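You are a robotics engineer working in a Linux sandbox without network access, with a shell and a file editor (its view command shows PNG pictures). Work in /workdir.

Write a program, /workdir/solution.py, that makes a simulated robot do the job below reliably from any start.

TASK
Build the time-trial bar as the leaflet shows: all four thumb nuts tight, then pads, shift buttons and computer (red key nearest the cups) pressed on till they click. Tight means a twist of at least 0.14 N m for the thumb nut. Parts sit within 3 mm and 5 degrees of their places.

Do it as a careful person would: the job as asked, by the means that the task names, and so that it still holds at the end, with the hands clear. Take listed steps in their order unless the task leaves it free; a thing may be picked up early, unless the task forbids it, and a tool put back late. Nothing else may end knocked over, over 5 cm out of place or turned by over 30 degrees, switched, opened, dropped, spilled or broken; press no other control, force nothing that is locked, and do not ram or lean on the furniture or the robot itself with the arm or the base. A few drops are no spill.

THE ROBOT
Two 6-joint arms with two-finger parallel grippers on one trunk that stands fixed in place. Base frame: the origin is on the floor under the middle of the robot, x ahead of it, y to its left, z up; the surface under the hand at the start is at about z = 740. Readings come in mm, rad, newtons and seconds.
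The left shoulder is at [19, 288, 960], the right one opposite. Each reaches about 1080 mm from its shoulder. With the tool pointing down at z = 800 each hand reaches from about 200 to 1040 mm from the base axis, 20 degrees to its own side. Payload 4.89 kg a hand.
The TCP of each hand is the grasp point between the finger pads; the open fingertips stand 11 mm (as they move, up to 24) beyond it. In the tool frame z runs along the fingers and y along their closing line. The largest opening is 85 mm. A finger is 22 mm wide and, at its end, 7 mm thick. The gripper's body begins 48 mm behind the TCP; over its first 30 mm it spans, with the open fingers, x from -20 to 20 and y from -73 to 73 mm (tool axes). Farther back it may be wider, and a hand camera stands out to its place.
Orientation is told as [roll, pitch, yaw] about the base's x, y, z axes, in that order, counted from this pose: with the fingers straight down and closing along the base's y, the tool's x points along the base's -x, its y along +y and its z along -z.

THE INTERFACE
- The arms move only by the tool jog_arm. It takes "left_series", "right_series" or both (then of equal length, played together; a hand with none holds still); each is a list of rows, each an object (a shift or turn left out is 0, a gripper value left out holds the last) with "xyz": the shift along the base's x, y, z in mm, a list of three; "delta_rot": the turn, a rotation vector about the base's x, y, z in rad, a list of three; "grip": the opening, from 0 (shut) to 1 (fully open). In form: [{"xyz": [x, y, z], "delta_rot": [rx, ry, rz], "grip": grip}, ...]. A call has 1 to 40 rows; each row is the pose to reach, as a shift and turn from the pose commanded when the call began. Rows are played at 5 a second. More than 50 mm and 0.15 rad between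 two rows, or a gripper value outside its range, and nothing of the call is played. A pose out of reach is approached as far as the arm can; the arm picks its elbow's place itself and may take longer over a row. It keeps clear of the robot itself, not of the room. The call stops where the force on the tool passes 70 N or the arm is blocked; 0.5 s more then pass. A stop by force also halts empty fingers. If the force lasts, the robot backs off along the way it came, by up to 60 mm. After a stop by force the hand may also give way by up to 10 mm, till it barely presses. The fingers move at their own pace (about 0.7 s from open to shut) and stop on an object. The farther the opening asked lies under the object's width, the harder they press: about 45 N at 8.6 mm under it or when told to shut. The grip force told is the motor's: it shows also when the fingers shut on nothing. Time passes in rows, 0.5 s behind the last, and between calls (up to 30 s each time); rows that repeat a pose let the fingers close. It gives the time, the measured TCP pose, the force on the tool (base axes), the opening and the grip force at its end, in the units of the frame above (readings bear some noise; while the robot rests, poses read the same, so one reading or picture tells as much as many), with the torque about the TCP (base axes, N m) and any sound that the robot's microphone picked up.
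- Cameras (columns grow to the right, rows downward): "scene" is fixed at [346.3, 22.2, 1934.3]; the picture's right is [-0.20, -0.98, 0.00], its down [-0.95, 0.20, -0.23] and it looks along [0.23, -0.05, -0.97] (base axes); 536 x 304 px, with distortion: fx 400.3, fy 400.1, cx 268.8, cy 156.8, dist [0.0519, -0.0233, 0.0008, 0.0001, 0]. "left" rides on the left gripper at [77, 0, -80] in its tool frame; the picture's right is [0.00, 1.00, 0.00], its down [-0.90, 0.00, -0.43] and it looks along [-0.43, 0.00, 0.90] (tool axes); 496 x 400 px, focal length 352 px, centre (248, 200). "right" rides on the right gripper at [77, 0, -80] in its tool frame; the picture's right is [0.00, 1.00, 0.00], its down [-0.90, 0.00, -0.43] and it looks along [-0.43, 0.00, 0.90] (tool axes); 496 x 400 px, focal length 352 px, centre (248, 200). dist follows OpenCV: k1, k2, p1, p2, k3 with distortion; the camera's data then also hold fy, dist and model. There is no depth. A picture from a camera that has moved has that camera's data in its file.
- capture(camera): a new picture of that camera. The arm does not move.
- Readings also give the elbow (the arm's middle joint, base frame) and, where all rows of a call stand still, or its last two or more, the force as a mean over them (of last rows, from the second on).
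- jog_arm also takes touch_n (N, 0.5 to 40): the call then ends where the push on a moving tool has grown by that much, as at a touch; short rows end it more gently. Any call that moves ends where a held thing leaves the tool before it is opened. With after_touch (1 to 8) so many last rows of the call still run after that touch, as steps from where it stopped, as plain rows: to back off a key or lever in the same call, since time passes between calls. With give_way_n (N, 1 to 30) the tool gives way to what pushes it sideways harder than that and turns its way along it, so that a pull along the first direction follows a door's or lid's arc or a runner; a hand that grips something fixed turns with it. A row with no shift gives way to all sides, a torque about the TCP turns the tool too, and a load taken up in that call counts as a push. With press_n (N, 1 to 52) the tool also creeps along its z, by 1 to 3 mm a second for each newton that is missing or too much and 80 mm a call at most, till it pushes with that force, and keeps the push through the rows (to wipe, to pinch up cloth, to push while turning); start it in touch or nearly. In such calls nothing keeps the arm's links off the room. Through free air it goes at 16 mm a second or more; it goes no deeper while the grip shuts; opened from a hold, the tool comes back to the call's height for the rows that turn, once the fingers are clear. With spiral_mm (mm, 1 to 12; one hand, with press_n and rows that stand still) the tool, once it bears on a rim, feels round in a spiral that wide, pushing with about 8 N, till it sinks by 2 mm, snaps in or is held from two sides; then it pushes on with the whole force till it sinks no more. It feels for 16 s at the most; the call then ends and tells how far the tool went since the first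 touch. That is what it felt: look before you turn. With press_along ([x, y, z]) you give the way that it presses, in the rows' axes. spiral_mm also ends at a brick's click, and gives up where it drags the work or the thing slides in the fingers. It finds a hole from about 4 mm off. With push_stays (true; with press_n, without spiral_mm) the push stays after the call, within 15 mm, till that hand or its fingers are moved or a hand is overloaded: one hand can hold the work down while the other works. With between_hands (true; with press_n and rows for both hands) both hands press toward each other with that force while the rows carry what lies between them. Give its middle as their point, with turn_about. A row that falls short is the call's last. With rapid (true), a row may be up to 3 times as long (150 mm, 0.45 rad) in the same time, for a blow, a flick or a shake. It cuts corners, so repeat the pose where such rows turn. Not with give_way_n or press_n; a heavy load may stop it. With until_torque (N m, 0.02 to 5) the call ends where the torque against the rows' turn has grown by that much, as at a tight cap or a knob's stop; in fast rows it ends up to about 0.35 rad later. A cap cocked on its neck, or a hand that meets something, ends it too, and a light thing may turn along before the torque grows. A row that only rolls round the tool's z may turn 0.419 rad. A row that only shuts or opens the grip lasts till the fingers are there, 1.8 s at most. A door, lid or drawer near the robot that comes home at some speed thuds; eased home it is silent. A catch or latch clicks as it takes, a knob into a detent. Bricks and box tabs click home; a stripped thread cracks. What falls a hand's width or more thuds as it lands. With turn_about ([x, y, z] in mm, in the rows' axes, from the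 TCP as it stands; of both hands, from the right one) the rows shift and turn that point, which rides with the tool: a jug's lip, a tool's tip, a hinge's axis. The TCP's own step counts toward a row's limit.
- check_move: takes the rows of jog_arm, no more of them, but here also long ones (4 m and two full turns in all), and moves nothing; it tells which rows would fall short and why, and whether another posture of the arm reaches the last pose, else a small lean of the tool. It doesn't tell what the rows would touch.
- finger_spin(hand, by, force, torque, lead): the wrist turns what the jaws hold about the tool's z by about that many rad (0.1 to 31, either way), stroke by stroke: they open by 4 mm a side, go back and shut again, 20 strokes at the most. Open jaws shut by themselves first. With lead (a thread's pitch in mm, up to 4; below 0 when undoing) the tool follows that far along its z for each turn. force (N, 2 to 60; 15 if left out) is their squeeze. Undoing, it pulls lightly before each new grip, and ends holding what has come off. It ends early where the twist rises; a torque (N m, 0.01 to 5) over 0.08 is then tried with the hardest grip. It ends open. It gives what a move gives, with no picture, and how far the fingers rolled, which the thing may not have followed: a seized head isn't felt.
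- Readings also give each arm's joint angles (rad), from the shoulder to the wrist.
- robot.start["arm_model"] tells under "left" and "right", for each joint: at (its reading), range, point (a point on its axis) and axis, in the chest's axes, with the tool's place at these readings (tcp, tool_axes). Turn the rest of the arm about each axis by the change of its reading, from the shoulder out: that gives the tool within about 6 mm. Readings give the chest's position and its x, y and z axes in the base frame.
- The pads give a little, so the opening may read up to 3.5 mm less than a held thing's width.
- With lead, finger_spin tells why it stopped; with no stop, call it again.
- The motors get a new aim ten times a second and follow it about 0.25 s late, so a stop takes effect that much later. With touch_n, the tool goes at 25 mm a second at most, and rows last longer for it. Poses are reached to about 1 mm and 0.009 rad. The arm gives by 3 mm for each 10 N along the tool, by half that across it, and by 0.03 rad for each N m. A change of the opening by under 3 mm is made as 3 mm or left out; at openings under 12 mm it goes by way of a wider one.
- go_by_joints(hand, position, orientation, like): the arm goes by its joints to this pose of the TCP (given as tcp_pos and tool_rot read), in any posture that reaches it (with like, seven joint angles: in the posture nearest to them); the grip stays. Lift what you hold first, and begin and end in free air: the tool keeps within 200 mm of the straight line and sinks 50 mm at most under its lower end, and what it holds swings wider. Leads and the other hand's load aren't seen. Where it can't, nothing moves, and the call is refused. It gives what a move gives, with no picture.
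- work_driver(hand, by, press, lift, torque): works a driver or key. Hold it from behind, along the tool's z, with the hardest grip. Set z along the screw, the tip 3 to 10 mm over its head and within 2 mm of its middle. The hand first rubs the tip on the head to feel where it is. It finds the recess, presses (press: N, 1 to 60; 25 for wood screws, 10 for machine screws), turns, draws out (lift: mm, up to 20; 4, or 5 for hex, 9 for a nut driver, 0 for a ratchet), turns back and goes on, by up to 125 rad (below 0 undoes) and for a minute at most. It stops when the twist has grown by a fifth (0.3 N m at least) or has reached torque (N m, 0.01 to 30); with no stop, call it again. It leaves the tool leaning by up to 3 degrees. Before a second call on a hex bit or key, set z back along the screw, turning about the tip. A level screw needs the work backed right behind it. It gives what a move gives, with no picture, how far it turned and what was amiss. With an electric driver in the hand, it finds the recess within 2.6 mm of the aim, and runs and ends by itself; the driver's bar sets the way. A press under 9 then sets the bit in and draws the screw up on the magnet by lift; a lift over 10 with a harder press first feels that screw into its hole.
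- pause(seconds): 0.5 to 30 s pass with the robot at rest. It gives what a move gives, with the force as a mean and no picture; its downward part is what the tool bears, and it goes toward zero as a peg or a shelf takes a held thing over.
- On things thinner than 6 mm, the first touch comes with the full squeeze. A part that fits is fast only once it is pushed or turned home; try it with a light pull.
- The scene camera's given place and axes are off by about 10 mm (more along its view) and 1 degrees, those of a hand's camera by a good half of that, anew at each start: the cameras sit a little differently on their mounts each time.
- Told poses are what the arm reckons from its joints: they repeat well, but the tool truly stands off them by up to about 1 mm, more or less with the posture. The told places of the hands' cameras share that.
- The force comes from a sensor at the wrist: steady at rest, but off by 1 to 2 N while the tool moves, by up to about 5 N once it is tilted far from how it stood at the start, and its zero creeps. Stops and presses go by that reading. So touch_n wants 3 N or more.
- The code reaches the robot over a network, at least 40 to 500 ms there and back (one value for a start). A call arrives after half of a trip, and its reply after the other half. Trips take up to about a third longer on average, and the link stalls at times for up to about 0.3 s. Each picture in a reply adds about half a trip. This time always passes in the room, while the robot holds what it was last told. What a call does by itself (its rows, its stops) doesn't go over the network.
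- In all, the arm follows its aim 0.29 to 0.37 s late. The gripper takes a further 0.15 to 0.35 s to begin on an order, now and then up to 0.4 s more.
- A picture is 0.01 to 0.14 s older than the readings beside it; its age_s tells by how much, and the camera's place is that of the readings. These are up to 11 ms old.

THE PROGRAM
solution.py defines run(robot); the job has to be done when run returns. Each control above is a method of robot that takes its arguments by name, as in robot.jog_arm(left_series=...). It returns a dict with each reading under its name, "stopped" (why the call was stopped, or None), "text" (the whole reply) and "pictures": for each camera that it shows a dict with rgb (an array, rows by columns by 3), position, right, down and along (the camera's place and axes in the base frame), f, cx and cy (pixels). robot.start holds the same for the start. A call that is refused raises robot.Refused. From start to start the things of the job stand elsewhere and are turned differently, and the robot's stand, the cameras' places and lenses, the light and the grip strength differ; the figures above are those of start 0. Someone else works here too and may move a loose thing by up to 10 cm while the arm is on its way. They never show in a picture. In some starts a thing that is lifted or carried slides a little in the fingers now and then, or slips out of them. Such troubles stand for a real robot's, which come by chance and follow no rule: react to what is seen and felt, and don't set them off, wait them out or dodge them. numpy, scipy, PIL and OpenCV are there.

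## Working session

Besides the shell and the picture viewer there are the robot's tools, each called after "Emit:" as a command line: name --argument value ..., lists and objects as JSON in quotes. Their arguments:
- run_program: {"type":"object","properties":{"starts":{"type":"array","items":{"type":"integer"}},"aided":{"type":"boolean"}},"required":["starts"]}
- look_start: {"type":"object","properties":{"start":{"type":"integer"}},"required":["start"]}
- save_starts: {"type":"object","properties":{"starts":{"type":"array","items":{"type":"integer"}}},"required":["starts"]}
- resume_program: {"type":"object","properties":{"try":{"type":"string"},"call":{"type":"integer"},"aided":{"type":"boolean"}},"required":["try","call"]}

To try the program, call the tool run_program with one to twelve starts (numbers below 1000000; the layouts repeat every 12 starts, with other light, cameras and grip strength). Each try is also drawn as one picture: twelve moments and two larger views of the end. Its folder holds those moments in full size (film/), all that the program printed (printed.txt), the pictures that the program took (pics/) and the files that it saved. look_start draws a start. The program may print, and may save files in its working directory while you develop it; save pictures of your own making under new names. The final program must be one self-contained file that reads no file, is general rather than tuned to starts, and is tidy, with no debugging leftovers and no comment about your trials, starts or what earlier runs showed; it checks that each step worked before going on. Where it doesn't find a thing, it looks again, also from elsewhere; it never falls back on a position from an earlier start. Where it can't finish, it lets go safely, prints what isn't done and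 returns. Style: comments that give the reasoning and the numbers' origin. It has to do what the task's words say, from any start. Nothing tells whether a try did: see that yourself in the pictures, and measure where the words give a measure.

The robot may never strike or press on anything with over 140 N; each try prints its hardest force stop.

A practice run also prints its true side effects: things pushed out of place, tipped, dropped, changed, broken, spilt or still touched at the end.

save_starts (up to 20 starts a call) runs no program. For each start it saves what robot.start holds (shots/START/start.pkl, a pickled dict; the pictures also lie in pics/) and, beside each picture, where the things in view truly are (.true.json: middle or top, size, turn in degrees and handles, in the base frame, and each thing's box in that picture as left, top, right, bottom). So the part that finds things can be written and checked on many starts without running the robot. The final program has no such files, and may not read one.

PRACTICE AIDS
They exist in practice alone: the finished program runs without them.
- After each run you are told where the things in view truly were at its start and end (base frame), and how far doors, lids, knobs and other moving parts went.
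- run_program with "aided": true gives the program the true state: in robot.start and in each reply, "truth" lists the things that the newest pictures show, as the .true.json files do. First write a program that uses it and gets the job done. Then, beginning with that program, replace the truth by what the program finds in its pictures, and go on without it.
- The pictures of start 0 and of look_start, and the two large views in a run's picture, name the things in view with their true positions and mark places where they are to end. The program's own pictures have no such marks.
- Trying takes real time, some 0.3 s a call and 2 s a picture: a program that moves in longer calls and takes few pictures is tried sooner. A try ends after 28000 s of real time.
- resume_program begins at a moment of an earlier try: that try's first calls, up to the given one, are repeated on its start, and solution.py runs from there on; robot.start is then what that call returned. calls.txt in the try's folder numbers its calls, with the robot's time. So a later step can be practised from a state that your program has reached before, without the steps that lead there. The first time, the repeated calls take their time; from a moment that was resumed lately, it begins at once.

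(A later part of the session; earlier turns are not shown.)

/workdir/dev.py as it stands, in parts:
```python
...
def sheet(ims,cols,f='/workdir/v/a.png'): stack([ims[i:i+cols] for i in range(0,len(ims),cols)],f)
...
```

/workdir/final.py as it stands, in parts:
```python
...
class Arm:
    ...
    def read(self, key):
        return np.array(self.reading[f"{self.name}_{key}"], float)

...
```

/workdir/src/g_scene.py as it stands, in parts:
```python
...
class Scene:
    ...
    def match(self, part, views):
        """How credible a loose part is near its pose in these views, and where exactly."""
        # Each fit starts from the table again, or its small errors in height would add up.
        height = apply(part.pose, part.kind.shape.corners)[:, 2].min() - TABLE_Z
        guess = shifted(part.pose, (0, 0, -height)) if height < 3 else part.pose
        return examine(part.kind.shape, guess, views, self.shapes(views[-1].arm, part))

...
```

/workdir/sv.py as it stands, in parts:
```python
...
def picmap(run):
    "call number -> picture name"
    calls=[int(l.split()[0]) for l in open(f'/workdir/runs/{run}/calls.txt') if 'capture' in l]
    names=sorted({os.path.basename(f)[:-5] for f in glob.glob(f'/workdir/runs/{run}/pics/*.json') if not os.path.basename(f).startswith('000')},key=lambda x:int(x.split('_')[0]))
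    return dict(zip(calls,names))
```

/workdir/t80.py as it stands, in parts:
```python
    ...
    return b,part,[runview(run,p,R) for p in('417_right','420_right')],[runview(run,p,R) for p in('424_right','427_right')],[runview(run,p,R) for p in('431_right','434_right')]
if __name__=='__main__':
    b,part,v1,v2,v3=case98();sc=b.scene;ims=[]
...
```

```bash
cd /workdir; grep -n "TROUBLE" runs/037_start103/log.txt | grep -v injected | sed 's/; the commanded pose is now the measured one//' | cut -c1-260; echo; for n in 102 105; do grep -n "TROUBLE" runs/037_start$n/log.txt | grep -v injected | sed 's/; the commanded pose is now the measured one//' | cut -c1-240; echo; done
```

```text
241:[692 1196s]   TROUBLE the right arm was stopped: stopped in row 5 (right hand): the held thing left the tool; the commanded pose is  [506.18 -62.52 808.91] [ 165.22    0.23 -150.09] 0.00 [-0.7  1.   0.2]
265:[744 1288s]   TROUBLE the fingers didn't shut on the thumb nut [551.96 178.   824.08] [-179.89   35.81  164.3 ] 34.00 [ 0.1 -0.1 -0.1]
280:[765 1334s]   TROUBLE the left arm was stopped: stopped in row 4 (left hand): the held thing left the tool; the commanded pose is no [566.33 209.71 889.55] [180.    12.2  153.07] 0.00 [ 0.8 -0.1 -0.5]
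311:[847 1509s]   TROUBLE the fingers didn't shut on the cup [559.98 272.6  860.47] [177.82   0.23 178.57] 16.70 [ 0.1  0.2 -0.2]
401:[1054 2297s]   TROUBLE the left arm was stopped: stopped in row 8 (left hand): the held thing left the tool; the commanded pose is no [636.01 307.68 811.59] [-179.89  -36.21  -91.31] 0.00 [-0.7 -0.3  0. ]
575:[1664 3548s]   TROUBLE the right arm was stopped: it fell short [ 636.66 -987.    892.69] [-177.99  -28.53   53.89] 85.00 [-2.2  1.3  1. ]
577:[1669 3559s]   TROUBLE the right arm was stopped: stopped in row 5 (right hand): the force on the tool passed its limit at 81 N (the  [ 635.46 -989.1   946.59] [-178.91  -34.21   54.18] 85.00 [-2.1  1.4  1.3]
579:[1674 3570s]   TROUBLE the right arm was stopped: stopped in row 5 (right hand): the force on the tool passed its limit at 318 N (the [ 635.46 -990.8   908.69] [-179.71  -43.49   54.81] 85.00 [-2.   1.6  1.8]
581:[1679 3580s]   TROUBLE the right arm was stopped: stopped in row 5 (right hand): the force on the tool passed its limit at 360 N (the [ 636.16 -992.5   909.19] [179.48 -49.5   55.38] 85.00 [-2.4  1.9  2.2]
583:[1684 3590s]   TROUBLE the right arm was stopped: stopped in row 5 (right hand): the force on the tool passed its limit at 184 N (the [ 635.66 -993.    909.79] [178.68 -53.11  56.18] 85.00 [-2.3  1.9  2.3]
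585:[1689 3600s]   TROUBLE the right arm was stopped: stopped in row 5 (right hand): the force on the tool passed its limit at 220 N (the [ 634.86 -992.4   944.49] [179.08 -54.37  56.01] 85.00 [-3.2  2.3  2.2]
587:[1694 3610s]   TROUBLE the right arm was stopped: stopped in row 5 (right hand): the force on the tool passed its limit at 133 N (the [ 634.66 -993.1   908.29] [178.62 -56.09  56.41] 85.00 [-2.4  1.8  2.1]
589:[1699 3623s]   TROUBLE the right arm was stopped: stopped in row 8 (right hand): the force on the tool passed its limit at 200 N (the [ 632.06 -996.1   830.19] [-173.93  -36.21   49.31] 85.00 [-0.9 -1.3 -3.4]
590:[1702 3627s]   TROUBLE the right arm was stopped: stopped in row 7 (right hand): the force on the tool passed its limit at 101 N (the [ 632.86 -998.1   830.79] [-174.61  -36.21   50.11] 85.00 [-1.8  1.6  1.9]
592:[1707 3638s]   TROUBLE the right arm was stopped: stopped in row 5 (right hand): the force on the tool passed its limit at 187 N (the [ 633.36 -995.3   908.39] [-176.96  -45.09   52.12] 85.00 [-2.6  1.3  1.7]
594:[1712 3648s]   TROUBLE the right arm was stopped: stopped in row 5 (right hand): the force on the tool passed its limit at 156 N (the [ 631.46 -995.1   827.49] [-171.29  -52.2    46.27] 85.00 [-1.3 -1.4 -3.1]
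598:[1715 3653s]   TROUBLE the right arm was stopped: stopped in row 7 (right hand): the force on the tool passed its limit at 85 N (the  [ 632.06 -998.    830.29] [-173.3   -52.83   47.59] 85.00 [-4.4 -1.3  5.1]

381:[1175 2418s]   TROUBLE no hand can get at the thumb nut [ 784.53 -860.63  937.12] [179.72 -20.03 -89.66] 84.70 [-0.3  0.3  0.3]
389:[1195 2497s]   TROUBLE the right arm was stopped: stopped in row 25 (right hand): the force on the tool passed its limit at 82 N (the [  755.73 -1029.14   809.23] [177.94  -9.28  32.29] 85.00 [25.7  4.4  3.3]
390:[1198 2503s]   TROUBLE the right arm was stopped: it fell short [ 707.23 -985.54  941.43] [177.99  -9.28  32.41] 84.70 [-0.5  0.6  0. ]
413:[1263 2657s]   TROUBLE the fingers didn't shut on the thumb nut [ 814.22 -984.04  835.28] [158.8   11.29 135.02] 26.70 [-0.7  0.1  0.3]
433:[1306 2746s]   TROUBLE the right hand met something on its way in [ 816.54 -817.85  861.21] [-179.87   -0.22  135.12] 84.70 [-0.6  0.1  0.7]

216:[598 1151s]   TROUBLE the fingers didn't shut on the computer [ 836.22 -373.56  837.62] [-180.     -0.29 -157.88] 60.30 [ 0.   0.  -0.4]
364:[913 1750s]   TROUBLE the right hand can't reach in [ 441.87 -145.65  805.93] [-178.51  -57.3     2.21] 34.00 [ 1.7 -2.8 -0.8]
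481:[1368 3149s]   TROUBLE the right arm was stopped: it fell short [ 873.55 -700.54  866.66] [178.17  24.29  89.01] 85.00 [-22.3   5.6  28. ]
482:[1371 3153s]   TROUBLE the right arm was stopped: it fell short [ 873.75 -699.74  923.46] [178.68  25.1   89.3 ] 85.00 [-0.1 -0.1  0.1]
487:[1376 3187s]   TROUBLE the right arm was stopped: it fell short [ 875.15 -699.04  956.56] [-176.1    24.64   91.19] 85.00 [-0.4  0.4 -0.7]
492:[1381 3221s]   TROUBLE the right arm was stopped: it fell short [ 876.25 -699.14  957.26] [-171.06   24.29   92.62] 85.00 [-0.4  0.2 -1.2]
497:[1386 3254s]   TROUBLE the right arm was stopped: it fell short [ 877.25 -698.14  956.26] [-166.02   23.61   94.  ] 85.00 [-0.2  0.5 -0.9]
502:[1389 3286s]   TROUBLE the right arm was stopped: it fell short [ 888.55 -704.64  885.06] [174.39  24.52  88.33] 85.00 [-5.2  1.6  4.6]
507:[1394 3322s]   TROUBLE the right arm was stopped: it fell short [ 890.35 -705.24  954.66] [-177.82   24.58   91.19] 85.00 [ 0.2  0.4 -1.4]
512:[1399 3358s]   TROUBLE the right arm was stopped: it fell short [ 891.65 -703.84  956.46] [-172.49   24.24   93.03] 85.00 [-0.3 -0.2 -1.2]
517:[1404 3394s]   TROUBLE the right arm was stopped: it fell short [ 892.75 -703.14  955.46] [-167.22   24.01   94.8 ] 85.00 [-1.2  0.1 -0.6]
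522:[1407 3427s]   TROUBLE the right arm was stopped: it fell short [ 886.65 -704.14  883.16] [172.9   24.58  87.81] 85.00 [-3.3  0.2  1. ]
632:[1609 4048s]   TROUBLE the fingers didn't shut on the shift button [ 514.9  -163.33  842.65] [-164.19   -0.11 -170.78] 42.50 [ 1.3  0.1 -1.4]
```

View /workdir/runs/037_start103/film.png

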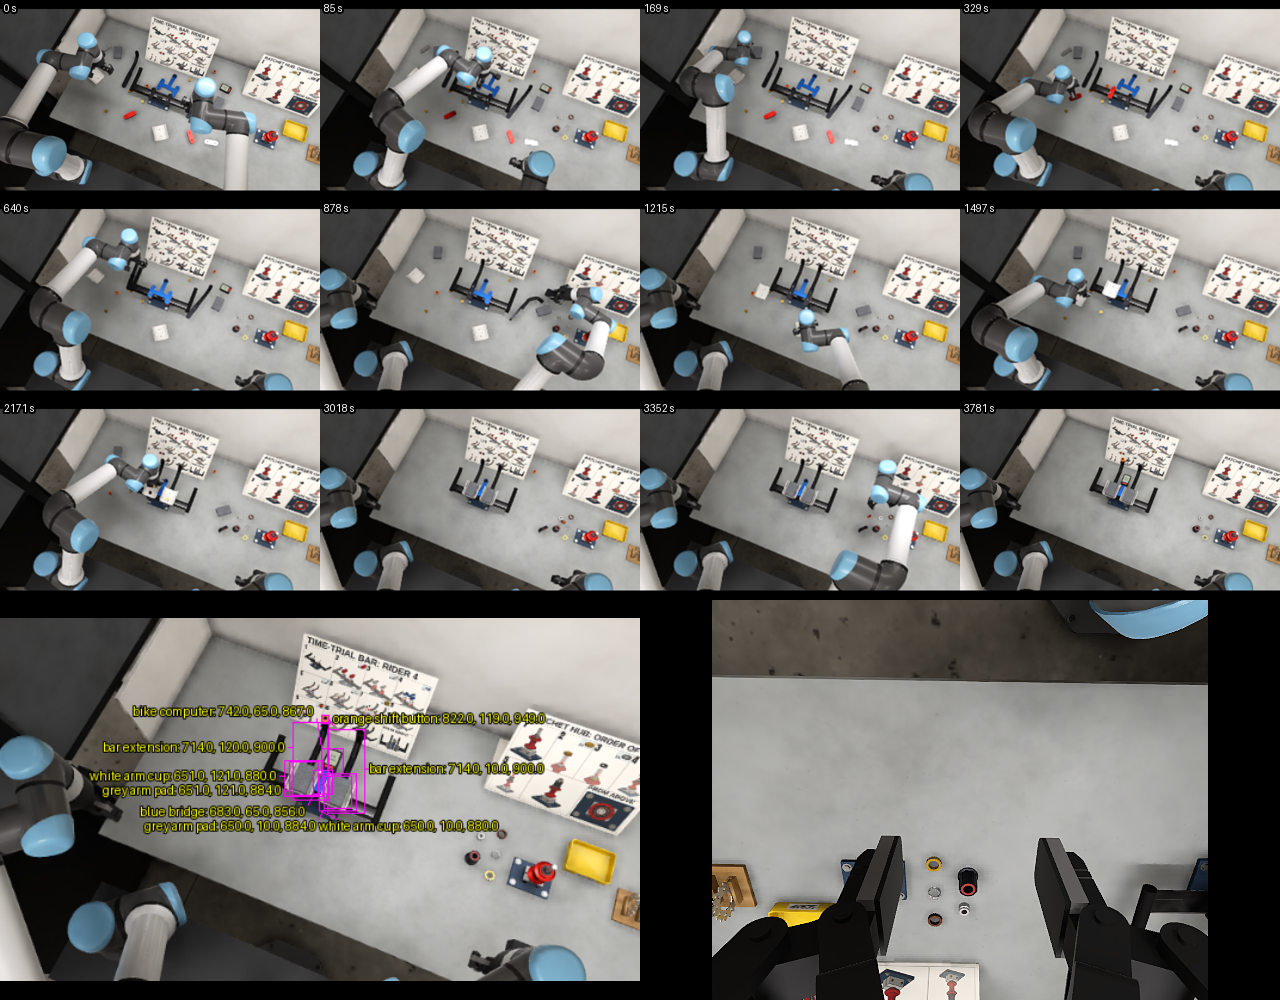

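```bash
cd /workdir && last(){ awk '/INJECT/{n=NR} /FAILED/{if(!f){f=NR;m=n}} {l[NR]=$0} END{for(i=m;i<=f;i++)print l[i]}' runs/037_start$1/log.txt | grep -v "rss\|detour" | head -$2 | cut -c1-170; echo; }; last 100 22; last 101 16; last 106 14; last 107 14; last 104 40
```

```text
[651 1369s] INJECT cup 3 10
[651 1369s]   TROUBLE injected drop [706.94 226.33 928.9 ] [-165.73    0.11  152.33] 14.70 [0.  1.  0.4]
[652 1371s]   DROPPED cup [  6.13 212.62 189.37] [-165.63    0.13  152.26]
[654 1373s] HUNT cup
[661 1382s]   fallen cup 0.70 [589.85 309.74 766.99] [  45.9    -6.25 -176.65]
[667 1400s]   confirm NOT cup 0.50 [590.18 316.88 773.84]
[673 1419s]   fallen cup 0.48 [586.76 319.17 746.32] [ -14.29   -0.19 -175.26]
[679 1451s]   confirm NOT cup 0.42 [586.99 316.74 755.91]
[744 1554s]   fallen cup 0.46 [ 984.28 -523.69  739.4 ] [  0.01  -0.01 179.  ]
[752 1599s]   confirm NOT cup 0.40 [ 984.28 -523.69  749.3 ]
[772 1656s]   fallen cup 0.32 [767.18 142.64 813.17] [-5.73  0.6  89.73]
[777 1696s]   inspect cup 0.99 [ 0.13  0.58 -0.36] [ 0.01 -0.08 -0.02]
[777 1696s]   take cup right hold[0.0, -39.0, 15.0] tilt 14.42 room 6.22 1
[784 1708s]   gripped 2.70 51.5 [ 0.8 -2.  -0.3] [-1.05  0.18  0.35] [ 0.1   0.21 -0.02]
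[788 1714s]   held 0.96 [0.02 0.44 0.09] [ 0.1  -0.16 -0.05]
[788 1714s]   line up [ 0.12  0.25 18.97] [ 0.29 -0.35  0.14] stand [ 0.01  0.06 -0.25] [-0.09  0.18 -0.13]
[791 1717s]   held 0.96 [0.03 0.45 0.1 ] [ 0.11 -0.15 -0.04]
[791 1717s]   line up [ 0.46 -0.09  0.3 ] [-0.24 -0.01 -0.23] stand [ 0.25  0.34 -0.02] [-0.05  0.22 -0.08]
[795 1722s]   held 0.99 [0.03 0.45 0.11] [ 0.12 -0.15 -0.04]
[795 1722s]   line up [-0.09 -0.09 -0.27] [-0.12  0.13 -0.11] stand [ 0.21  0.49 -0.11] [-0.07  0.2  -0.07]
[796 1726s]   lowered -0.23 [ 0.2 -1.4  0.2] 
[796 1726s]   let go [ 0.3   0.02 -0.23] [ 0.18 -0.12  0.01]

[592 1193s] INJECT cup 10 14
[592 1193s]   TROUBLE injected drop [750.28 -24.13 950.11] [165.5    0.29 180.  ] 14.80 [-0.3  0.   0. ]
[593 1194s]   DROPPED cup [  0.27  10.91 209.95] [ 165.5     0.22 -179.95]
[595 1197s] HUNT cup
[603 1212s]   fallen cup 1.04 [734.41 -34.77 857.45] [ 0.13 -5.39 -0.93]
[610 1239s]   confirm cup 1.04 [734.33 -34.69 857.5 ] [ 0.12 -5.3  -0.88]
[610 1239s] set aside cup [734.33 -34.69 857.5 ] [ 0.12 -5.3  -0.88] 10 False
[610 1239s] set aside cup [734.33 -34.69 857.5 ] [ 0.12 -5.3  -0.88] 10 False
[610 1239s] drag cup [734.33 -34.69 857.5 ] [ 0.12 -5.3  -0.88] left [695.64 -34.1  885.14] [180.   0. 180.] [-45.   0.   0.] True
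[613 1267s]   inspect cup 0.89 [-0.17 -0.24  0.21] [-0.02 -0.01 -0.02]
[621 1284s]   dragged [-0.04  0.27 38.94] [0.   0.11 0.  ] [ 0.3 -0.8  0.9] None
[624 1290s] set aside cup [644.72  85.75 761.17] [ 40.2    1.44 -81.59] 10 True
[628 1298s]   inspect cup 0.41 [-0.9  -2.3  -0.54] [0.12 0.83 1.11]
[631 1304s]   inspect cup 0.33 [-1.6  -1.53  0.4 ] [0.05 1.27 1.68]
[633 1308s] HUNT cup
[639 1316s]   fallen cup 0.60 [644.8   85.88 754.8 ] [-17.93  -0.11  98.34]

[605 1059s] INJECT cup 6 19
[605 1059s]   TROUBLE injected drop [ 422.36 -183.1   950.47] [-165.45   -0.23  164.99] 14.80 [-0.5  0.6 -0.2]
[606 1060s]   DROPPED cup [-126.5   -97.96  209.47] [-165.47   -0.08  164.88]
[608 1062s] HUNT cup
[675 1137s]   fallen cup 1.01 [ 335.   -256.8   740.54] [  0.1    0.03 154.74]
[683 1149s]   confirm cup 1.01 [ 335.68 -256.99  740.22] [  0.18  -0.02 154.73]
[683 1149s] HUNT cup
[689 1164s]   fallen cup 0.36 [ 356.24 -184.1   796.65] [   5.89   49.59 -107.55]
[695 1182s]   fallen cup 0.18 [452.67 -97.41 739.26] [  0.02  -0.03 179.78]
[761 1277s]   fallen cup 0.72 [495.87 187.75 750.49] [ -11.99    3.73 -162.85]
[767 1313s]   confirm NOT cup 0.49 [495.88 185.6  760.16]
[790 1367s]   fallen cup 0.42 [494.66 183.85 760.87] [39.33 -0.92 16.05]
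[796 1403s]   confirm NOT cup 0.41 [496.27 177.78 768.53]
[801 1422s]   inspect cup 0.95 [ 0.05 -0.3   0.28] [ 0.07 -0.02  0.03]

[641 1139s] INJECT cup 8 13
[641 1139s]   TROUBLE injected drop [ 583.19 -110.93  930.06] [-165.62   -0.34  166.82] 14.70 [-1.  -0.9 -0.1]
[642 1141s]   DROPPED cup [-15.95 -74.77 190.51] [-165.64   -0.45  166.88]
[644 1143s] HUNT cup
[651 1152s]   fallen cup 0.52 [ 431.32 -180.4   761.44] [ 31.05  -3.91 131.57]
[658 1177s]   confirm NOT cup 0.54 [ 435.53 -177.44  769.9 ]
[664 1194s]   fallen cup 0.49 [ 558.44 -146.6   833.78] [ 0.16 15.08  0.16]
[670 1221s]   confirm NOT cup 0.26 [ 561.02 -146.62  843.34]
[738 1328s]   fallen cup 0.36 [ 446.37 -178.84  741.15] [-0.01 -0.25 40.6 ]
[760 1397s]   fallen cup 0.45 [ 447.65 -180.83  742.4 ] [-0.33 -0.09 40.71]
[768 1440s]   confirm NOT cup 0.40 [ 447.6 -180.8  752.3]
[768 1440s]   TROUBLE no cup is to be found [ 447.36 -148.86  851.66] [179.95  -0.03  89.95] 84.80 [-0.9 -1.3 -0.3]
[770 1454s] HUNT cup
[837 1544s]   fallen cup 0.72 [ 446.17 -182.27  747.62] [ 15.42   1.02 130.42]

[271 492s] INJECT silver riser 10 18
[271 492s]   TROUBLE injected drop [ 690.89 -188.05  927.02] [180.     0.23 174.1 ] 39.50 [-0.1  0.1 -0.4]
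[272 494s]   DROPPED silver riser [  91.24 -103.78  187.31] [-179.96   -0.02  174.59]
[274 497s] HUNT silver riser
[281 506s]   fallen silver riser 0.60 [ 579.19 -351.48  745.15] [  22.1     1.82 -171.13]
[287 525s]   confirm silver riser 0.67 [ 651.02 -398.05  760.13] [-105.28   12.65   -9.86]
[287 525s] set aside silver riser [617.03 165.26 740.01] [ 0.19 -0.   55.07] 9 True
[292 545s]   inspect silver riser 0.92 [ 0.04 -0.17  0.26] [0. 0. 0.]
[292 545s]   take silver riser left hold[25.0, 0.0, 5.0] tilt 0.19 room 3.21 1
[299 557s]   gripped 28.10 52.0 [-0.2  0.   1.7] [-0.21 -0.11 -0.28] [-0.1  -0.   -0.04]
[304 567s]   set down [602.62 189.44 740.21] [ 0.11 -0.12 45.21]
[311 578s]   inspect silver riser 0.90 [ 0.25 -0.3   0.35] [ 0.    0.01 -0.35]
[311 578s]   take silver riser left hold[0.0, 0.0, 5.0] tilt 0.01 room 7.62 1
[318 589s]   gripped 28.10 52.0 [-0.1  0.5  1.3] [ 0.14 -0.11  0.27] [0.06 0.28 0.33]
[322 595s]   held 0.90 [-0.16 -0.29 -0.05] [-0.02  0.08  0.02]
[322 595s]   line up [-0.69  0.14 18.63] [ 0.16 -0.19  0.05] stand [ 0.34 -0.18  0.61] [ 0.06  0.22 -0.05]
[328 602s]   held 0.93 [-0.16 -0.25 -0.06] [0.06 0.08 0.06]
[328 602s]   line up [ 0.18 -0.23  0.13] [ 0.16 -0.19 -0.08] stand [ 0.25 -0.39  0.79] [0.08 0.17 0.02]
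[329 608s]   lowered -0.07 [-0.1  0.5  2. ] 
[329 608s]   let go [ 0.35 -0.44 -0.07] [ 0.12 -0.07 -0.06]
[332 611s]   seated 0.99 [ 0.26 -0.37  0.3 ] [ 0.04  0.58 -0.06]
[332 611s] STEP silver riser [  0. -55. 100.]
[334 614s] set aside silver riser [ 651.02 -398.05  760.13] [-105.28   12.65   -9.86] 8 False
[334 614s] set aside pad [ 659.73 -421.89  739.76] [ 0.03  0.04 -1.98] 8 False
[334 614s] set aside extension [ 611.92 -346.48  739.71] [ 0.05 -0.13  6.88] 16 True
[339 628s]   inspect extension 0.85 [-0.29 -0.15  0.77] [ 0.03 -0.12  0.01]
[339 628s]   take extension right hold[172.0, 0.0, 70.0] tilt 0.14 room 7.60 1
[346 640s]   gripped 23.20 51.5 [-0.2 -0.1  0.1] [-0.34  0.16 -0.25] [-0.16 -0.06 -0.22]
[351 653s]   set down [ 482.54 -562.19  740.79] [-0.23  0.16 89.9 ]
[354 658s] set aside silver riser [ 651.02 -398.05  760.13] [-105.28   12.65   -9.86] 9 False
[354 658s] set aside pad [ 659.73 -421.89  739.76] [ 0.03  0.04 -1.98] 8 False
[354 658s] set aside computer [ 726.72 -496.31  740.12] [   0.03    0.08 -167.72] 16 True
[358 666s]   inspect computer 1.00 [0.27 0.28 0.2 ] [-0.02  0.   -0.02]
[358 666s]   take computer right hold[0.0, 0.0, 11.0] tilt 0.02 room 7.56 1
[365 679s]   gripped 46.00 51.4 [-0.3  0.2  0.2] [-0.39 -0.4   0.17] [-0.3  -0.11 -0.06]
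[370 692s]   set down [ 812.95 -469.93  740.62] [-0.   -0.03 90.22]
[373 698s] set aside silver riser [ 651.02 -398.05  760.13] [-105.28   12.65   -9.86] 8 False
[373 698s] set aside pad [ 659.73 -421.89  739.76] [ 0.03  0.04 -1.98] 8 False
[373 698s] drag silver riser [ 651.02 -398.05  760.13] [-105.28   12.65   -9.86] right [ 678.58 -398.31  794.31] [-180.    0. -110.] [-17.68  17.68   0.  ] True
[377 708s]   inspect silver riser 0.15 [ 0.57 -1.58 -2.5 ] [-0.19 -0.86 -0.24]
```

```bash
cd /workdir && cat > pics.py <<'E'
from sv import *
import sys
def show(items,cols=5,sc=.62):
    ims=[]
    for run,c in items:
        pm=picmap(run);k=min(pm,key=lambda k:abs(k-c))
        im=cv2.resize(cv2.imread(f'runs/{run}/pics/{pm[k]}.png')[::-1,::-1],None,fx=sc,fy=sc,interpolation=cv2.INTER_AREA);im=(255*(im/255.)**.75).astype(np.uint8);cv2.putText(im,f'{run[9:]}:{k}',(3,14),0,.5,(0,255,255),1);ims.append(im)
    sheet(ims,cols)
if __name__=='__main__':
    r=sys.argv[1];show([(f'{r}_start{a.split(":")[0]}',int(c)) for a in sys.argv[2:] for c in a.split(':')[1].split(',')])
E
python3 pics.py 037 100:664,667 101:607,610,628,631 106:764,767 107:655,658 104:278,281,284,287,377
```

```text
(no output)
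```

View /workdir/v/a.png

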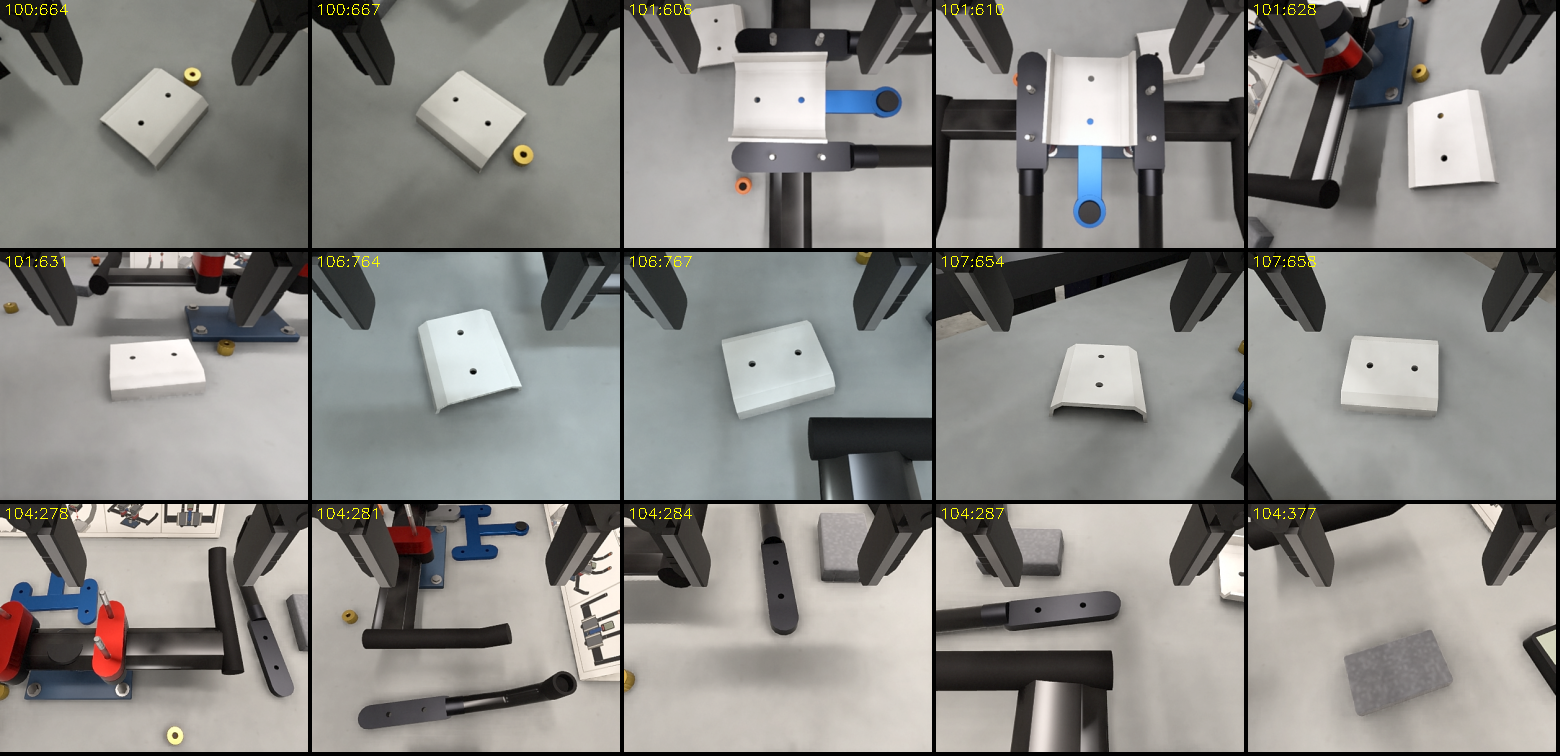

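```bash
cd /workdir && cat > camp.py <<'E'
import sys,re,glob
for f in sorted(glob.glob(f'/workdir/runs/{sys.argv[1]}_start*/log.txt')):
    L=open(f).read().split('\n');out=[];cur=None
    for l in L:
        m=re.match(r'\[(\d+) ',l)
        if not m: continue
        if 'DROPPED' in l: cur=[l.split('DROPPED ')[1].split(' [')[0][:3]+m[1]+':'];out.append(cur)
        elif cur is not None:
            for key,c in(('HUNT','H'),('confirm NOT','x'),('confirm','c'),('  set down','s'),('dragged','d'),('FAILED','FAIL'),('TROUBLE injected',''),('TROUBLE','!'),('STEP','.')):
                if key in l: cur.append(c);break
    print(f.split('/')[-2][4:],' '.join(''.join(c).rstrip('.') for c in out))
E
python3 camp.py 037; seg(){ awk -v a=$2 -v b=$3 '{n=substr($1,2)+0} n>=a&&n<=b' runs/037_start$1/log.txt | grep -v "rss\|detour\|held\|line up" | cut -c1-160; echo; }; grep -n "FAILED\|INJECT pad\|INJECT shi" runs/037_start105/log.txt runs/037_start102/log.txt | cut -c1-100
```

```text
start100 red130:Hc red161:HcsHc.sHc sil316:Hc..s bri429:Hc ext482:Hxc ext525:Hc.sHc cup652:Hxxx.Hc!Hxxx!!!!!!!!!!FAIL
start101 sil235:Hcd.s.s ext399:HcsHc.s ext506:Hc cup562:Hc cup593:HcdHxcsHc!s.Hxxxx!Hxx!Hxx!!!!!!!!FAIL
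start102 red178:Hc sil242:Hc sil302:Hxcs bri387:HcsHcsHcsHc ext542:Hcs.s ext633:Hc cup684:Hc.s cup756:Hc thu841:Hc.H thu986:Hc.s thu1060:HcHc!Hc!!HcHc!FAIL.Hc!Hc pad1343:Hcdd pad1402:Hc.s shi1524:Hcs shi1644:HcdHcFAIL.sHcsHcsHcsHcsHc com1926:Hc
start103 red124:Hc.sHc..s..ss ext384:Hcs.s ext477:Hc com505:HcsHcdsHc cup635:Hc cup666:Hc! cup693:Hc.!! thu766:Hcdsd!Hc thu991:Hc.! thu1055:HcsHc thu1114:HcsHc pad1203:Hc pad1274:Hc shi1342:Hc shi1441:HcsHcsHcsHc.!!!!!!!!!!!FAIL.!sHc
start104 red135:Hc.s sil241:Hc sil272:Hcs.ssHcs!Hcd!!!!!FAIL
start105 sil186:Hcddds sil300:Hc thu354:Hcs bri425:Hc.s ext524:Hcs pad571:Hc!sHc cup703:Hc thu759:Hc thu790:Hc thu818:Hc.!sHc.sHc.s pad1124:Hxx.HcHc!!!!!!!!!!FAIL shi1424:Hc shi1454:HcsHcsHc.Hc!sHc com1689:HcsHc
start106 red128:Hc sil214:Hc ext329:Hc.s ext402:Hc cup455:Hxxxx cup606:HcHxx.HcHxcHcHc!Hxc!Hxxx!!!!FAIL
start107 red135:Hcs.! sil225:Hc.s bri338:HcsHc ext425:Hc ext456:Hcs.s cup589:Hc cup642:Hxxx!Hxx!Hxx!!!!!!!!FAIL
runs/037_start105/log.txt:205:[570 1108s] INJECT pad 5 16
runs/037_start105/log.txt:441:[1123 2576s] INJECT pad 9 14
runs/037_start105/log.txt:523:[1407 3427s] FAILED the pad could not be mounted
runs/037_start105/log.txt:533:[1423 3484s] INJECT shift button 6 13
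runs/037_start105/log.txt:546:[1453 3558s] INJECT shift button 1 13
runs/037_start102/log.txt:418:[1272 2676s] FAILED the thumb nut could not be mounted
runs/037_start102/log.txt:446:[1342 2828s] INJECT pad 11 16
runs/037_start102/log.txt:467:[1401 2977s] INJECT pad 8 21
runs/037_start102/log.txt:515:[1523 3177s] INJECT shift button 6 16
runs/037_start102/log.txt:532:[1643 3379s] INJECT shift button 2 12
runs/037_start102/log.txt:569:[1725 3639s] FAILED the shift button could not be mounted
```

```bash
cd /workdir && cat > seg.sh <<'E'
#!/bin/bash
awk -v a=$2 -v b=$3 '{n=substr($1,2)+0} n>=a&&n<=b' runs/$1/log.txt | grep -v "rss\|detour\|held\|line up\|gripped\|lowered\|let go\|injected" | sed 's/  */ /g; s/\[ /[/g; s/ \]/]/g; s/\(\.[0-9]\)[0-9]/\1/g' | cut -c1-${4:-130}; echo
E
chmod +x seg.sh; ./seg.sh 037_start105 1123 1368; ./seg.sh 037_start102 1643 1725; ./seg.sh 037_start102 1059 1195;  python3 pics.py 037 105:1130,1133,1136,1139,1365 102:1650,1653,1656,1660,1675
```

```text
[1123 2576s] INJECT pad 9 14
[1124 2578s] DROPPED pad [0.6 54.9 209.8] [-179.8 0.2 -179.9]
[1126 2580s] HUNT pad
[1133 2590s] fallen pad 0.4 [608.4 130.1 740.9] [-0.1 -0.0 -0.1]
[1139 2621s] confirm NOT pad 0.4 [608.4 130.1 751.1]
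[1145 2651s] fallen pad 0.1 [669.6 200.3 767.1] [-89.9 -0.0 -2.4]
[1210 2756s] fallen pad 0.8 [1020.8 555.2 757.1] [-47.2 2.0 -89.0]
[1216 2792s] confirm NOT pad 0.5 [1028.4 555.1 764.1]
[1238 2845s] fallen pad 0.3 [630.1 -180.5 812.5] [-165.5 88.8 104.9]
[1243 2886s] inspect pad 0.9 [-0.0 -0.1 0.8] [0.0 0.0 0.3]
[1243 2886s] take pad right hold[0.0, 0.0, 15.0] tilt 0.4 room 7.5 1
[1259 2911s] press 12 135.4 [-3. -2.8 11.4] 
[1260 2913s] press 20 135.3 [-4.7 -4.1 19.6] 
[1261 2915s] press 28 134.5 [-5.7 -7.8 26.8] snap
[1268 2923s] seated 0.9 [-1.6 -0.5 0.9] [0.2 -1.9 0.0]
[1268 2923s] STEP pad [0. -55. 134.]
[1270 2925s] HUNT pad
[1337 3007s] fallen pad 0.7 [801.7 -819.9 753.2] [20.5 -2.8 -89.5]
[1345 3049s] confirm pad 0.8 [837.5 -817.2 771.6] [-76.9 4.2 -86.7]
[1345 3049s] set aside pad [837.5 -817.2 771.6] [-76.9 4.2 -86.7] 9 False
[1345 3049s] set aside pad [837.5 -817.2 771.6] [-76.9 4.2 -86.7] 9 False
[1345 3049s] drag pad [837.5 -817.2 771.6] [-76.9 4.2 -86.7] right [851.8 -846.8 829.0] [180. 20. 180.] [-0. -45. 0.] True
[1348 3077s] inspect pad 0.5 [1.1 2.1 0.9] [-0.2 -0.5 0.2]
[1351 3082s] inspect pad 0.3 [1.3 1.3 0.7] [-0.0 -0.2 0.0]
[1353 3086s] HUNT pad
[1359 3092s] fallen pad 0.8 [866.9 -773.1 789.8] [167.2 57.7 -178.4]
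[1365 3116s] confirm pad 0.6 [878.3 -783.2 785.4] [-177.7 59.0 -179.1]
[1365 3116s] set aside pad [878.3 -783.2 785.4] [-177.7 59.0 -179.1] 9 False
[1365 3116s] set aside pad [878.3 -783.2 785.4] [-177.7 59.0 -179.1] 9 False
[1365 3116s] drag pad [878.3 -783.2 785.4] [-177.7 59.0 -179.1] None
[1365 3116s] drag pad [878.3 -783.2 785.4] [-177.7 59.0 -179.1] None
[1368 3149s] TROUBLE the right arm was stopped: it fell short [873.5 -700.5 866.6] [178.1 24.2 89.0] 85.0 [-22.3 5.6 28.]

[1643 3379s] INJECT shift button 2 12
[1644 3381s] DROPPED shift button [89.5 275.7 240.6] [-179.9 24.0 176.4]
[1644 3381s] HUNT shift button
[1651 3389s] fallen shift button 0.9 [766.8 111.8 761.7] [-179.3 -0.6 94.3]
[1657 3408s] confirm shift button 0.9 [763.7 112.8 763.4] [-180. -0. 127.5]
[1657 3408s] set aside shift button [763.7 112.8 763.4] [-180. -0. 127.5] 3 True
[1661 3432s] inspect shift button 0.9 [-0.4 -0.3 0.8] [-0.0 0.0 -11.5]
[1663 3436s] set aside shift button [763.8 112.2 762.6] [180. -0.0 139.0] 3 True
[1667 3456s] inspect shift button 0.9 [0.1 -0.7 0.5] [0.0 0.0 -23.1]
[1667 3456s] set aside shift button [763.1 111.8 762.1] [-179.9 -0.0 162.2] 3 False
[1667 3456s] set aside shift button [763.1 111.8 762.1] [-179.9 -0.0 162.2] 3 False
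[1667 3456s] drag shift button [763.1 111.8 762.1] [-179.9 -0.0 162.2] left [763.4 120. 790.0] [180. 45. 90.] [-24.1 6.4 0.] True
[1671 3486s] inspect shift button 0.8 [-1.6 -2.2 -0.5] [0.0 0. 3.9]
[1679 3499s] dragged [0.8 1.2 1.0] [-0.3 -0.0 0.2] [1.7 0.2 8.8] None
[1682 3505s] set aside shift button [739.9 115.5 762.6] [-179.9 -0.0 158.2] 3 True
[1685 3515s] UNREACHABLE [708.0 156.1 779.4] [179.8 -65. -51.6] ow 23, 24, 25, 26, 27, 28, 29, 30, 31 (row 23: the arm would meet 
[1688 3521s] inspect shift button 0.4 [0.0 0.3 0.8] [0.0 -0.0 -27.8]
[1691 3527s] inspect shift button 0.4 [0.0 0.5 0.0] [-0.0 0.0 -16.2]
[1693 3531s] HUNT shift button
[1702 3549s] fallen shift button 0.9 [739.8 120.3 763.4] [-179.9 0. 52.0]
[1708 3558s] confirm shift button 0.9 [739.9 119.9 762.9] [180. -0.0 -132.1]
[1708 3558s] set aside shift button [739.9 119.9 762.9] [180. -0.0 -132.1] 3 True
[1712 3582s] inspect shift button 1.0 [1.4 -0.0 0.7] [-0. 0.0 -27.7]
[1712 3582s] set aside shift button [738.9 118.9 762.2] [179.9 -0.0 -104.3] 3 True
[1716 3607s] inspect shift button 0.4 [-5.6 0.9 -1.5] [0.0 0.0 12.1]
[1719 3612s] inspect shift button 0.9 [-2.0 -0.4 -2.0] [-0. 0.0 23.2]
[1721 3615s] set aside shift button [739.9 120.7 764.2] [-180. -0.0 -127.6] 3 True
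[1725 3639s] inspect shift button 0.9 [1.3 -0.4 1.9] [-0.0 0.0 -8.3]
[1725 3639s] FAILED the shift button could not be mounted
[1725 3639s] STEP shift button [172. -55. 197.]
[1725 3639s] set aside shift button [948.6 -322.1 763.2] [-179.9 -0.0 5.6] 3 True

[1059 2186s] INJECT thumb nut 6 13
[1060 2188s] DROPPED thumb nut [-11.3 -60.7 209.4] [-179.9 0.0 178.4]
[1062 2190s] HUNT thumb nut
[1069 2200s] fallen thumb nut 0 None
[1077 2222s] fallen thumb nut 0 None
[1140 2300s] fallen thumb nut 0.8 [801.1 -964.7 755.5] [169.4 44.4 -121.9]
[1148 2328s] confirm thumb nut 0.8 [777.5 -949.4 748.0] [74.8 62.0 -103.7]
[1148 2328s] set aside thumb nut [777.5 -949.4 748.0] [74.8 62.0 -103.7] 3 True
[1151 2347s] inspect thumb nut 0.5 [-1.8 1.1 0.1] [-4.4 2.3 0.5]
[1154 2353s] inspect thumb nut 0.4 [-0.8 2.1 -1.6] [6.0 -3.0 -1.0]
[1156 2357s] HUNT thumb nut
[1162 2363s] fallen thumb nut 0.8 [834.9 -845.4 749.4] [-0.1 89.9 -92.6]
[1168 2383s] confirm thumb nut 0.7 [783.9 -854.1 758.2] [171.7 55.2 -98.2]
[1168 2383s] set aside thumb nut [783.9 -854.1 758.2] [171.7 55.2 -98.2] 3 False
[1168 2383s] set aside thumb nut [783.9 -854.1 758.2] [171.7 55.2 -98.2] 3 False
[1168 2383s] drag thumb nut [783.9 -854.1 758.2] [171.7 55.2 -98.2] None
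[1168 2383s] drag thumb nut [783.9 -854.1 758.2] [171.7 55.2 -98.2] None
[1171 2402s] inspect thumb nut 0.4 [0.0 1.0 0.0] [-5.5 0.3 -3.8]
[1171 2402s] found thumb nut 0.2 [776.4 -858.1 739.9] [0. -0. -2.9]
[1171 2402s] MOVED thumb nut 0.6 [17.9 5.9 7.0] [124.3 0.0 -95.6]
[1175 2418s] inspect thumb nut 0.3 [-0.1 0.6 0.1] [-5.9 0.3 -4.1]
[1175 2418s] found thumb nut 0.2 [777.0 -969.5 739.9] [-0. 0. -0.5]
[1175 2418s] TROUBLE no hand can get at the thumb nut [784.5 -860.6 937.1] [179.7 -20.0 -89.6] 84.7 [-0.3 0.3 0.3]
[1177 2421s] HUNT thumb nut
[1184 2435s] fallen thumb nut 0.8 [814.9 -967.7 748.9] [-59.3 63.5 -151.4]
[1191 2466s] confirm thumb nut 0.7 [766.2 -959.0 755.0] [102.9 38.5 97.5]
[1191 2466s] set aside thumb nut [766.2 -959.0 755.0] [102.9 38.5 97.5] 3 True
[1195 2497s] TROUBLE the right arm was stopped: stopped in row 25 (right hand): the force on the tool passed its limit at 82 N (th
```

View /workdir/v/a.png

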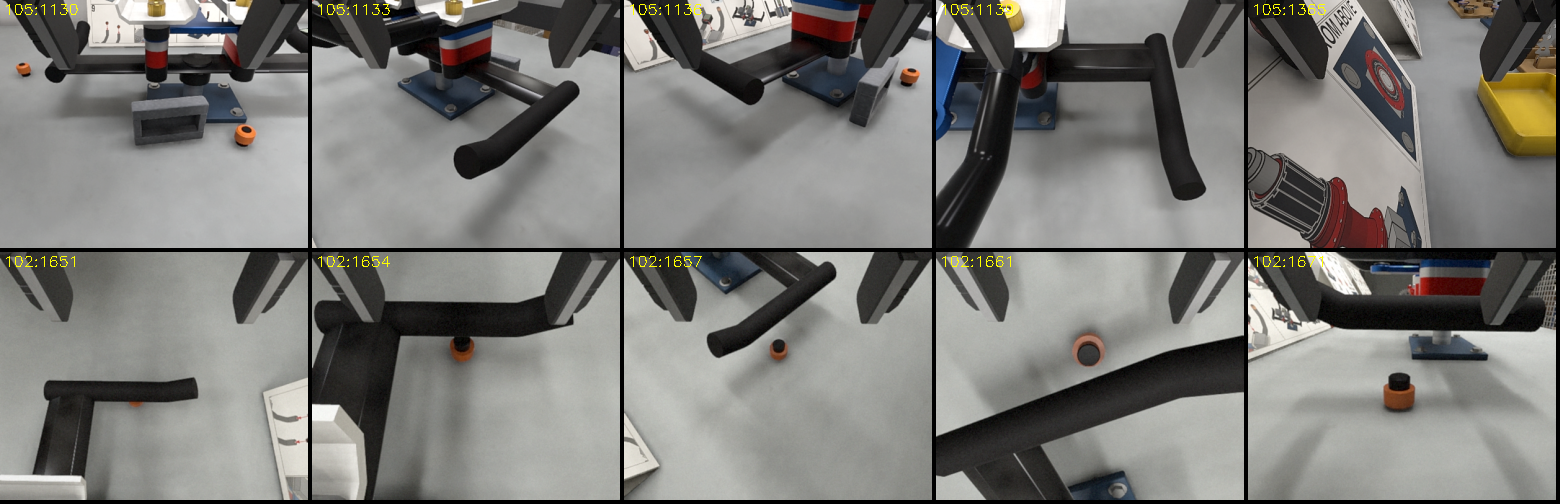

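```bash
cd /workdir && python3 - <<'E'
import re,glob
for f in sorted(glob.glob('runs/037_start*/log.txt')):
    out=[];fal=None
    for l in open(f):
        m=re.match(r'\[(\d+) \d+s\]\s+(fallen|confirm NOT|confirm) ([a-z ]+) ([\d.]+)',l)
        if m:
            if m[2]=='fallen': fal=m[4]
            elif fal and (float(m[4])<.86 or m[2]!='confirm'): out.append(f"{m[3].split()[-1][:3]}{m[1]}:{fal}>{m[4]}{'x' if 'NOT' in m[2] else ''}")
    print(f[14:17],' '.join(o for o in out if not(o.startswith('cup') and o.endswith('x'))))
E
./seg.sh 037_start102 386 530 110 | grep -v "inspect\|seated\|fallen"; ./seg.sh 037_start102 1724 1930 110| grep -v "inspect\|seated\|fallen"
```

```text
100 ext497:0.44>0.35x ext509:0.83>0.75 cup876:0.57>0.71
101 cup577:0.58>0.65
102 ris317:0.41>0.52x nut1148:0.89>0.80 nut1168:0.83>0.76 nut1191:0.86>0.76 nut1228:0.89>0.80 nut1248:0.92>0.69 nut1286:0.97>0.73 nut1328:0.81>0.81
103 but1428:0.84>0.68 but1528:0.76>0.63
104 ris287:0.60>0.67 ris394:0.72>0.59 ris440:1.07>0.73
105 ext539:0.96>0.85 pad1139:0.44>0.46x pad1216:0.84>0.53x pad1345:0.75>0.84 pad1365:0.81>0.63 but1469:0.92>0.78
106 cup896:0.72>0.62 cup928:0.54>0.61 cup948:0.50>0.55 cup968:0.49>0.61 cup1020:0.54>0.60
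107 
[386 609s] INJECT bridge 6 11
[387 611s] DROPPED bridge [44.7 -0.0 209.7] [179.8 0.3 179.7]
[389 613s] HUNT bridge
[405 645s] confirm bridge 0.9 [867.7 6.5 749.3] [-179.9 -1.8 -139.4]
[405 645s] set aside bridge [867.7 6.5 749.3] [-179.9 -1.8 -139.4] 14 True
[409 663s] take bridge left hold[45.0, 0.0, 4.0] tilt 24.0 room 7.7 1
[422 693s] set down [726.2 272.9 783.0] [177.1 -85.9 47.6]
[425 698s] HUNT bridge
[438 713s] confirm bridge 1.0 [764.4 311.0 749.2] [-179.9 -1.8 44.7]
[438 713s] set aside bridge [764.4 311.0 749.2] [-179.9 -1.8 44.7] 17 True
[442 730s] take bridge left hold[45.0, 0.0, 4.0] tilt 57.9 room 6.7 1
[455 761s] set down [699.7 280.2 837.8] [-0. 63.8 -0.]
[458 766s] HUNT bridge
[471 782s] confirm bridge 0.9 [758.5 296.3 749.4] [-179.9 -1.9 -143.6]
[471 782s] set aside bridge [758.5 296.3 749.4] [-179.9 -1.9 -143.6] 20 True
[474 798s] take bridge left hold[30.0, 0.0, 4.0] tilt 57.9 room 6.6 1
[487 827s] set down [726. 303.4 776.5] [0.1 -59.5 -135.2]
[490 832s] HUNT bridge
[503 848s] confirm bridge 1.0 [724.7 303. 739.9] [-0.0 0.1 -135.3]
[506 855s] take bridge left hold[45.0, 0.0, 4.0] tilt 0.2 room 7.7 1
[526 886s] STEP extension [0. 55. 118.]
[528 888s] set aside extension [664.7 113.8 740.1] [-0.0 0.0 23.1] 14 True

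[1725 3639s] FAILED the shift button could not be mounted
[1725 3639s] STEP shift button [172. -55. 197.]
[1725 3639s] set aside shift button [948.6 -322.1 763.2] [-179.9 -0.0 5.6] 3 True
[1731 3662s] take shift button right hold[0, 0, 15] tilt 36.0 room 5.8 1
[1744 3691s] set down [792.5 -349.8 756.4] [84.1 0.1 150.]
[1747 3697s] HUNT shift button
[1760 3713s] confirm shift button 0.9 [794.9 -352.4 750.8] [-1. 89.9 57.6]
[1760 3713s] set aside shift button [794.9 -352.4 750.8] [-1. 89.9 57.6] 3 True
[1763 3723s] take shift button right hold[0, 0, 15] tilt 0.0 room 7.5 1
[1775 3744s] set down [793.0 -349.9 743.2] [0.2 29.9 60.0]
[1778 3750s] HUNT shift button
[1791 3767s] confirm shift button 1.0 [795.9 -341.2 751.6] [-1.8 89.9 48.2]
[1791 3767s] set aside shift button [795.9 -341.2 751.6] [-1.8 89.9 48.2] 3 True
[1794 3779s] take shift button right hold[0.0, 0.0, 11.0] tilt 24.0 room 7.5 1
[1806 3799s] set down [793.0 -349.8 747.3] [-13.3 27.3 26.5]
[1809 3805s] HUNT shift button
[1822 3822s] confirm shift button 1.0 [819.0 -362.5 751.7] [-10.7 89.9 40.7]
[1822 3822s] set aside shift button [819.0 -362.5 751.7] [-10.7 89.9 40.7] 3 True
[1825 3835s] take shift button right hold[0.0, 0.0, 11.0] tilt 0.0 room 7.5 1
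[1837 3855s] set down [792.6 -349.9 747.3] [-0. 30.1 59.9]
[1840 3860s] HUNT shift button
[1853 3885s] confirm shift button 1.0 [791.3 -348.2 746.5] [44.7 53.5 114.1]
[1853 3885s] set aside shift button [791.3 -348.2 746.5] [44.7 53.5 114.1] 3 True
[1856 3900s] take shift button right hold[0, 0, 15] tilt 2.3 room 7.5 1
[1868 3920s] set down [792.9 -349.7 741.2] [2.5 4.3 90.3]
[1871 3926s] HUNT shift button
[1884 3947s] confirm shift button 1.0 [792.7 -350.5 740.6] [0.0 -0.0 1.7]
[1887 3953s] take shift button right hold[0, 0, 15] tilt 12.0 room 7.5 1
[1903 3977s] press 12 198.3 [-1.9 -0.4 11.] 
[1904 3980s] press 20 198.2 [-2.4 -0.7 19.3] 
[1905 3982s] press 28 197.1 [-3.4 -1.2 26.] snap
[1912 3989s] STEP computer [92. 0. 118.]
[1916 3995s] take computer right hold[0.0, 0.0, 11.0] tilt 0.0 room 7.5 1
[1925 4013s] INJECT computer 15 19
[1926 4015s] DROPPED computer [92. 0.0 231.5] [-179.6 -0.0 -179.9]
[1928 4016s] HUNT computer
```

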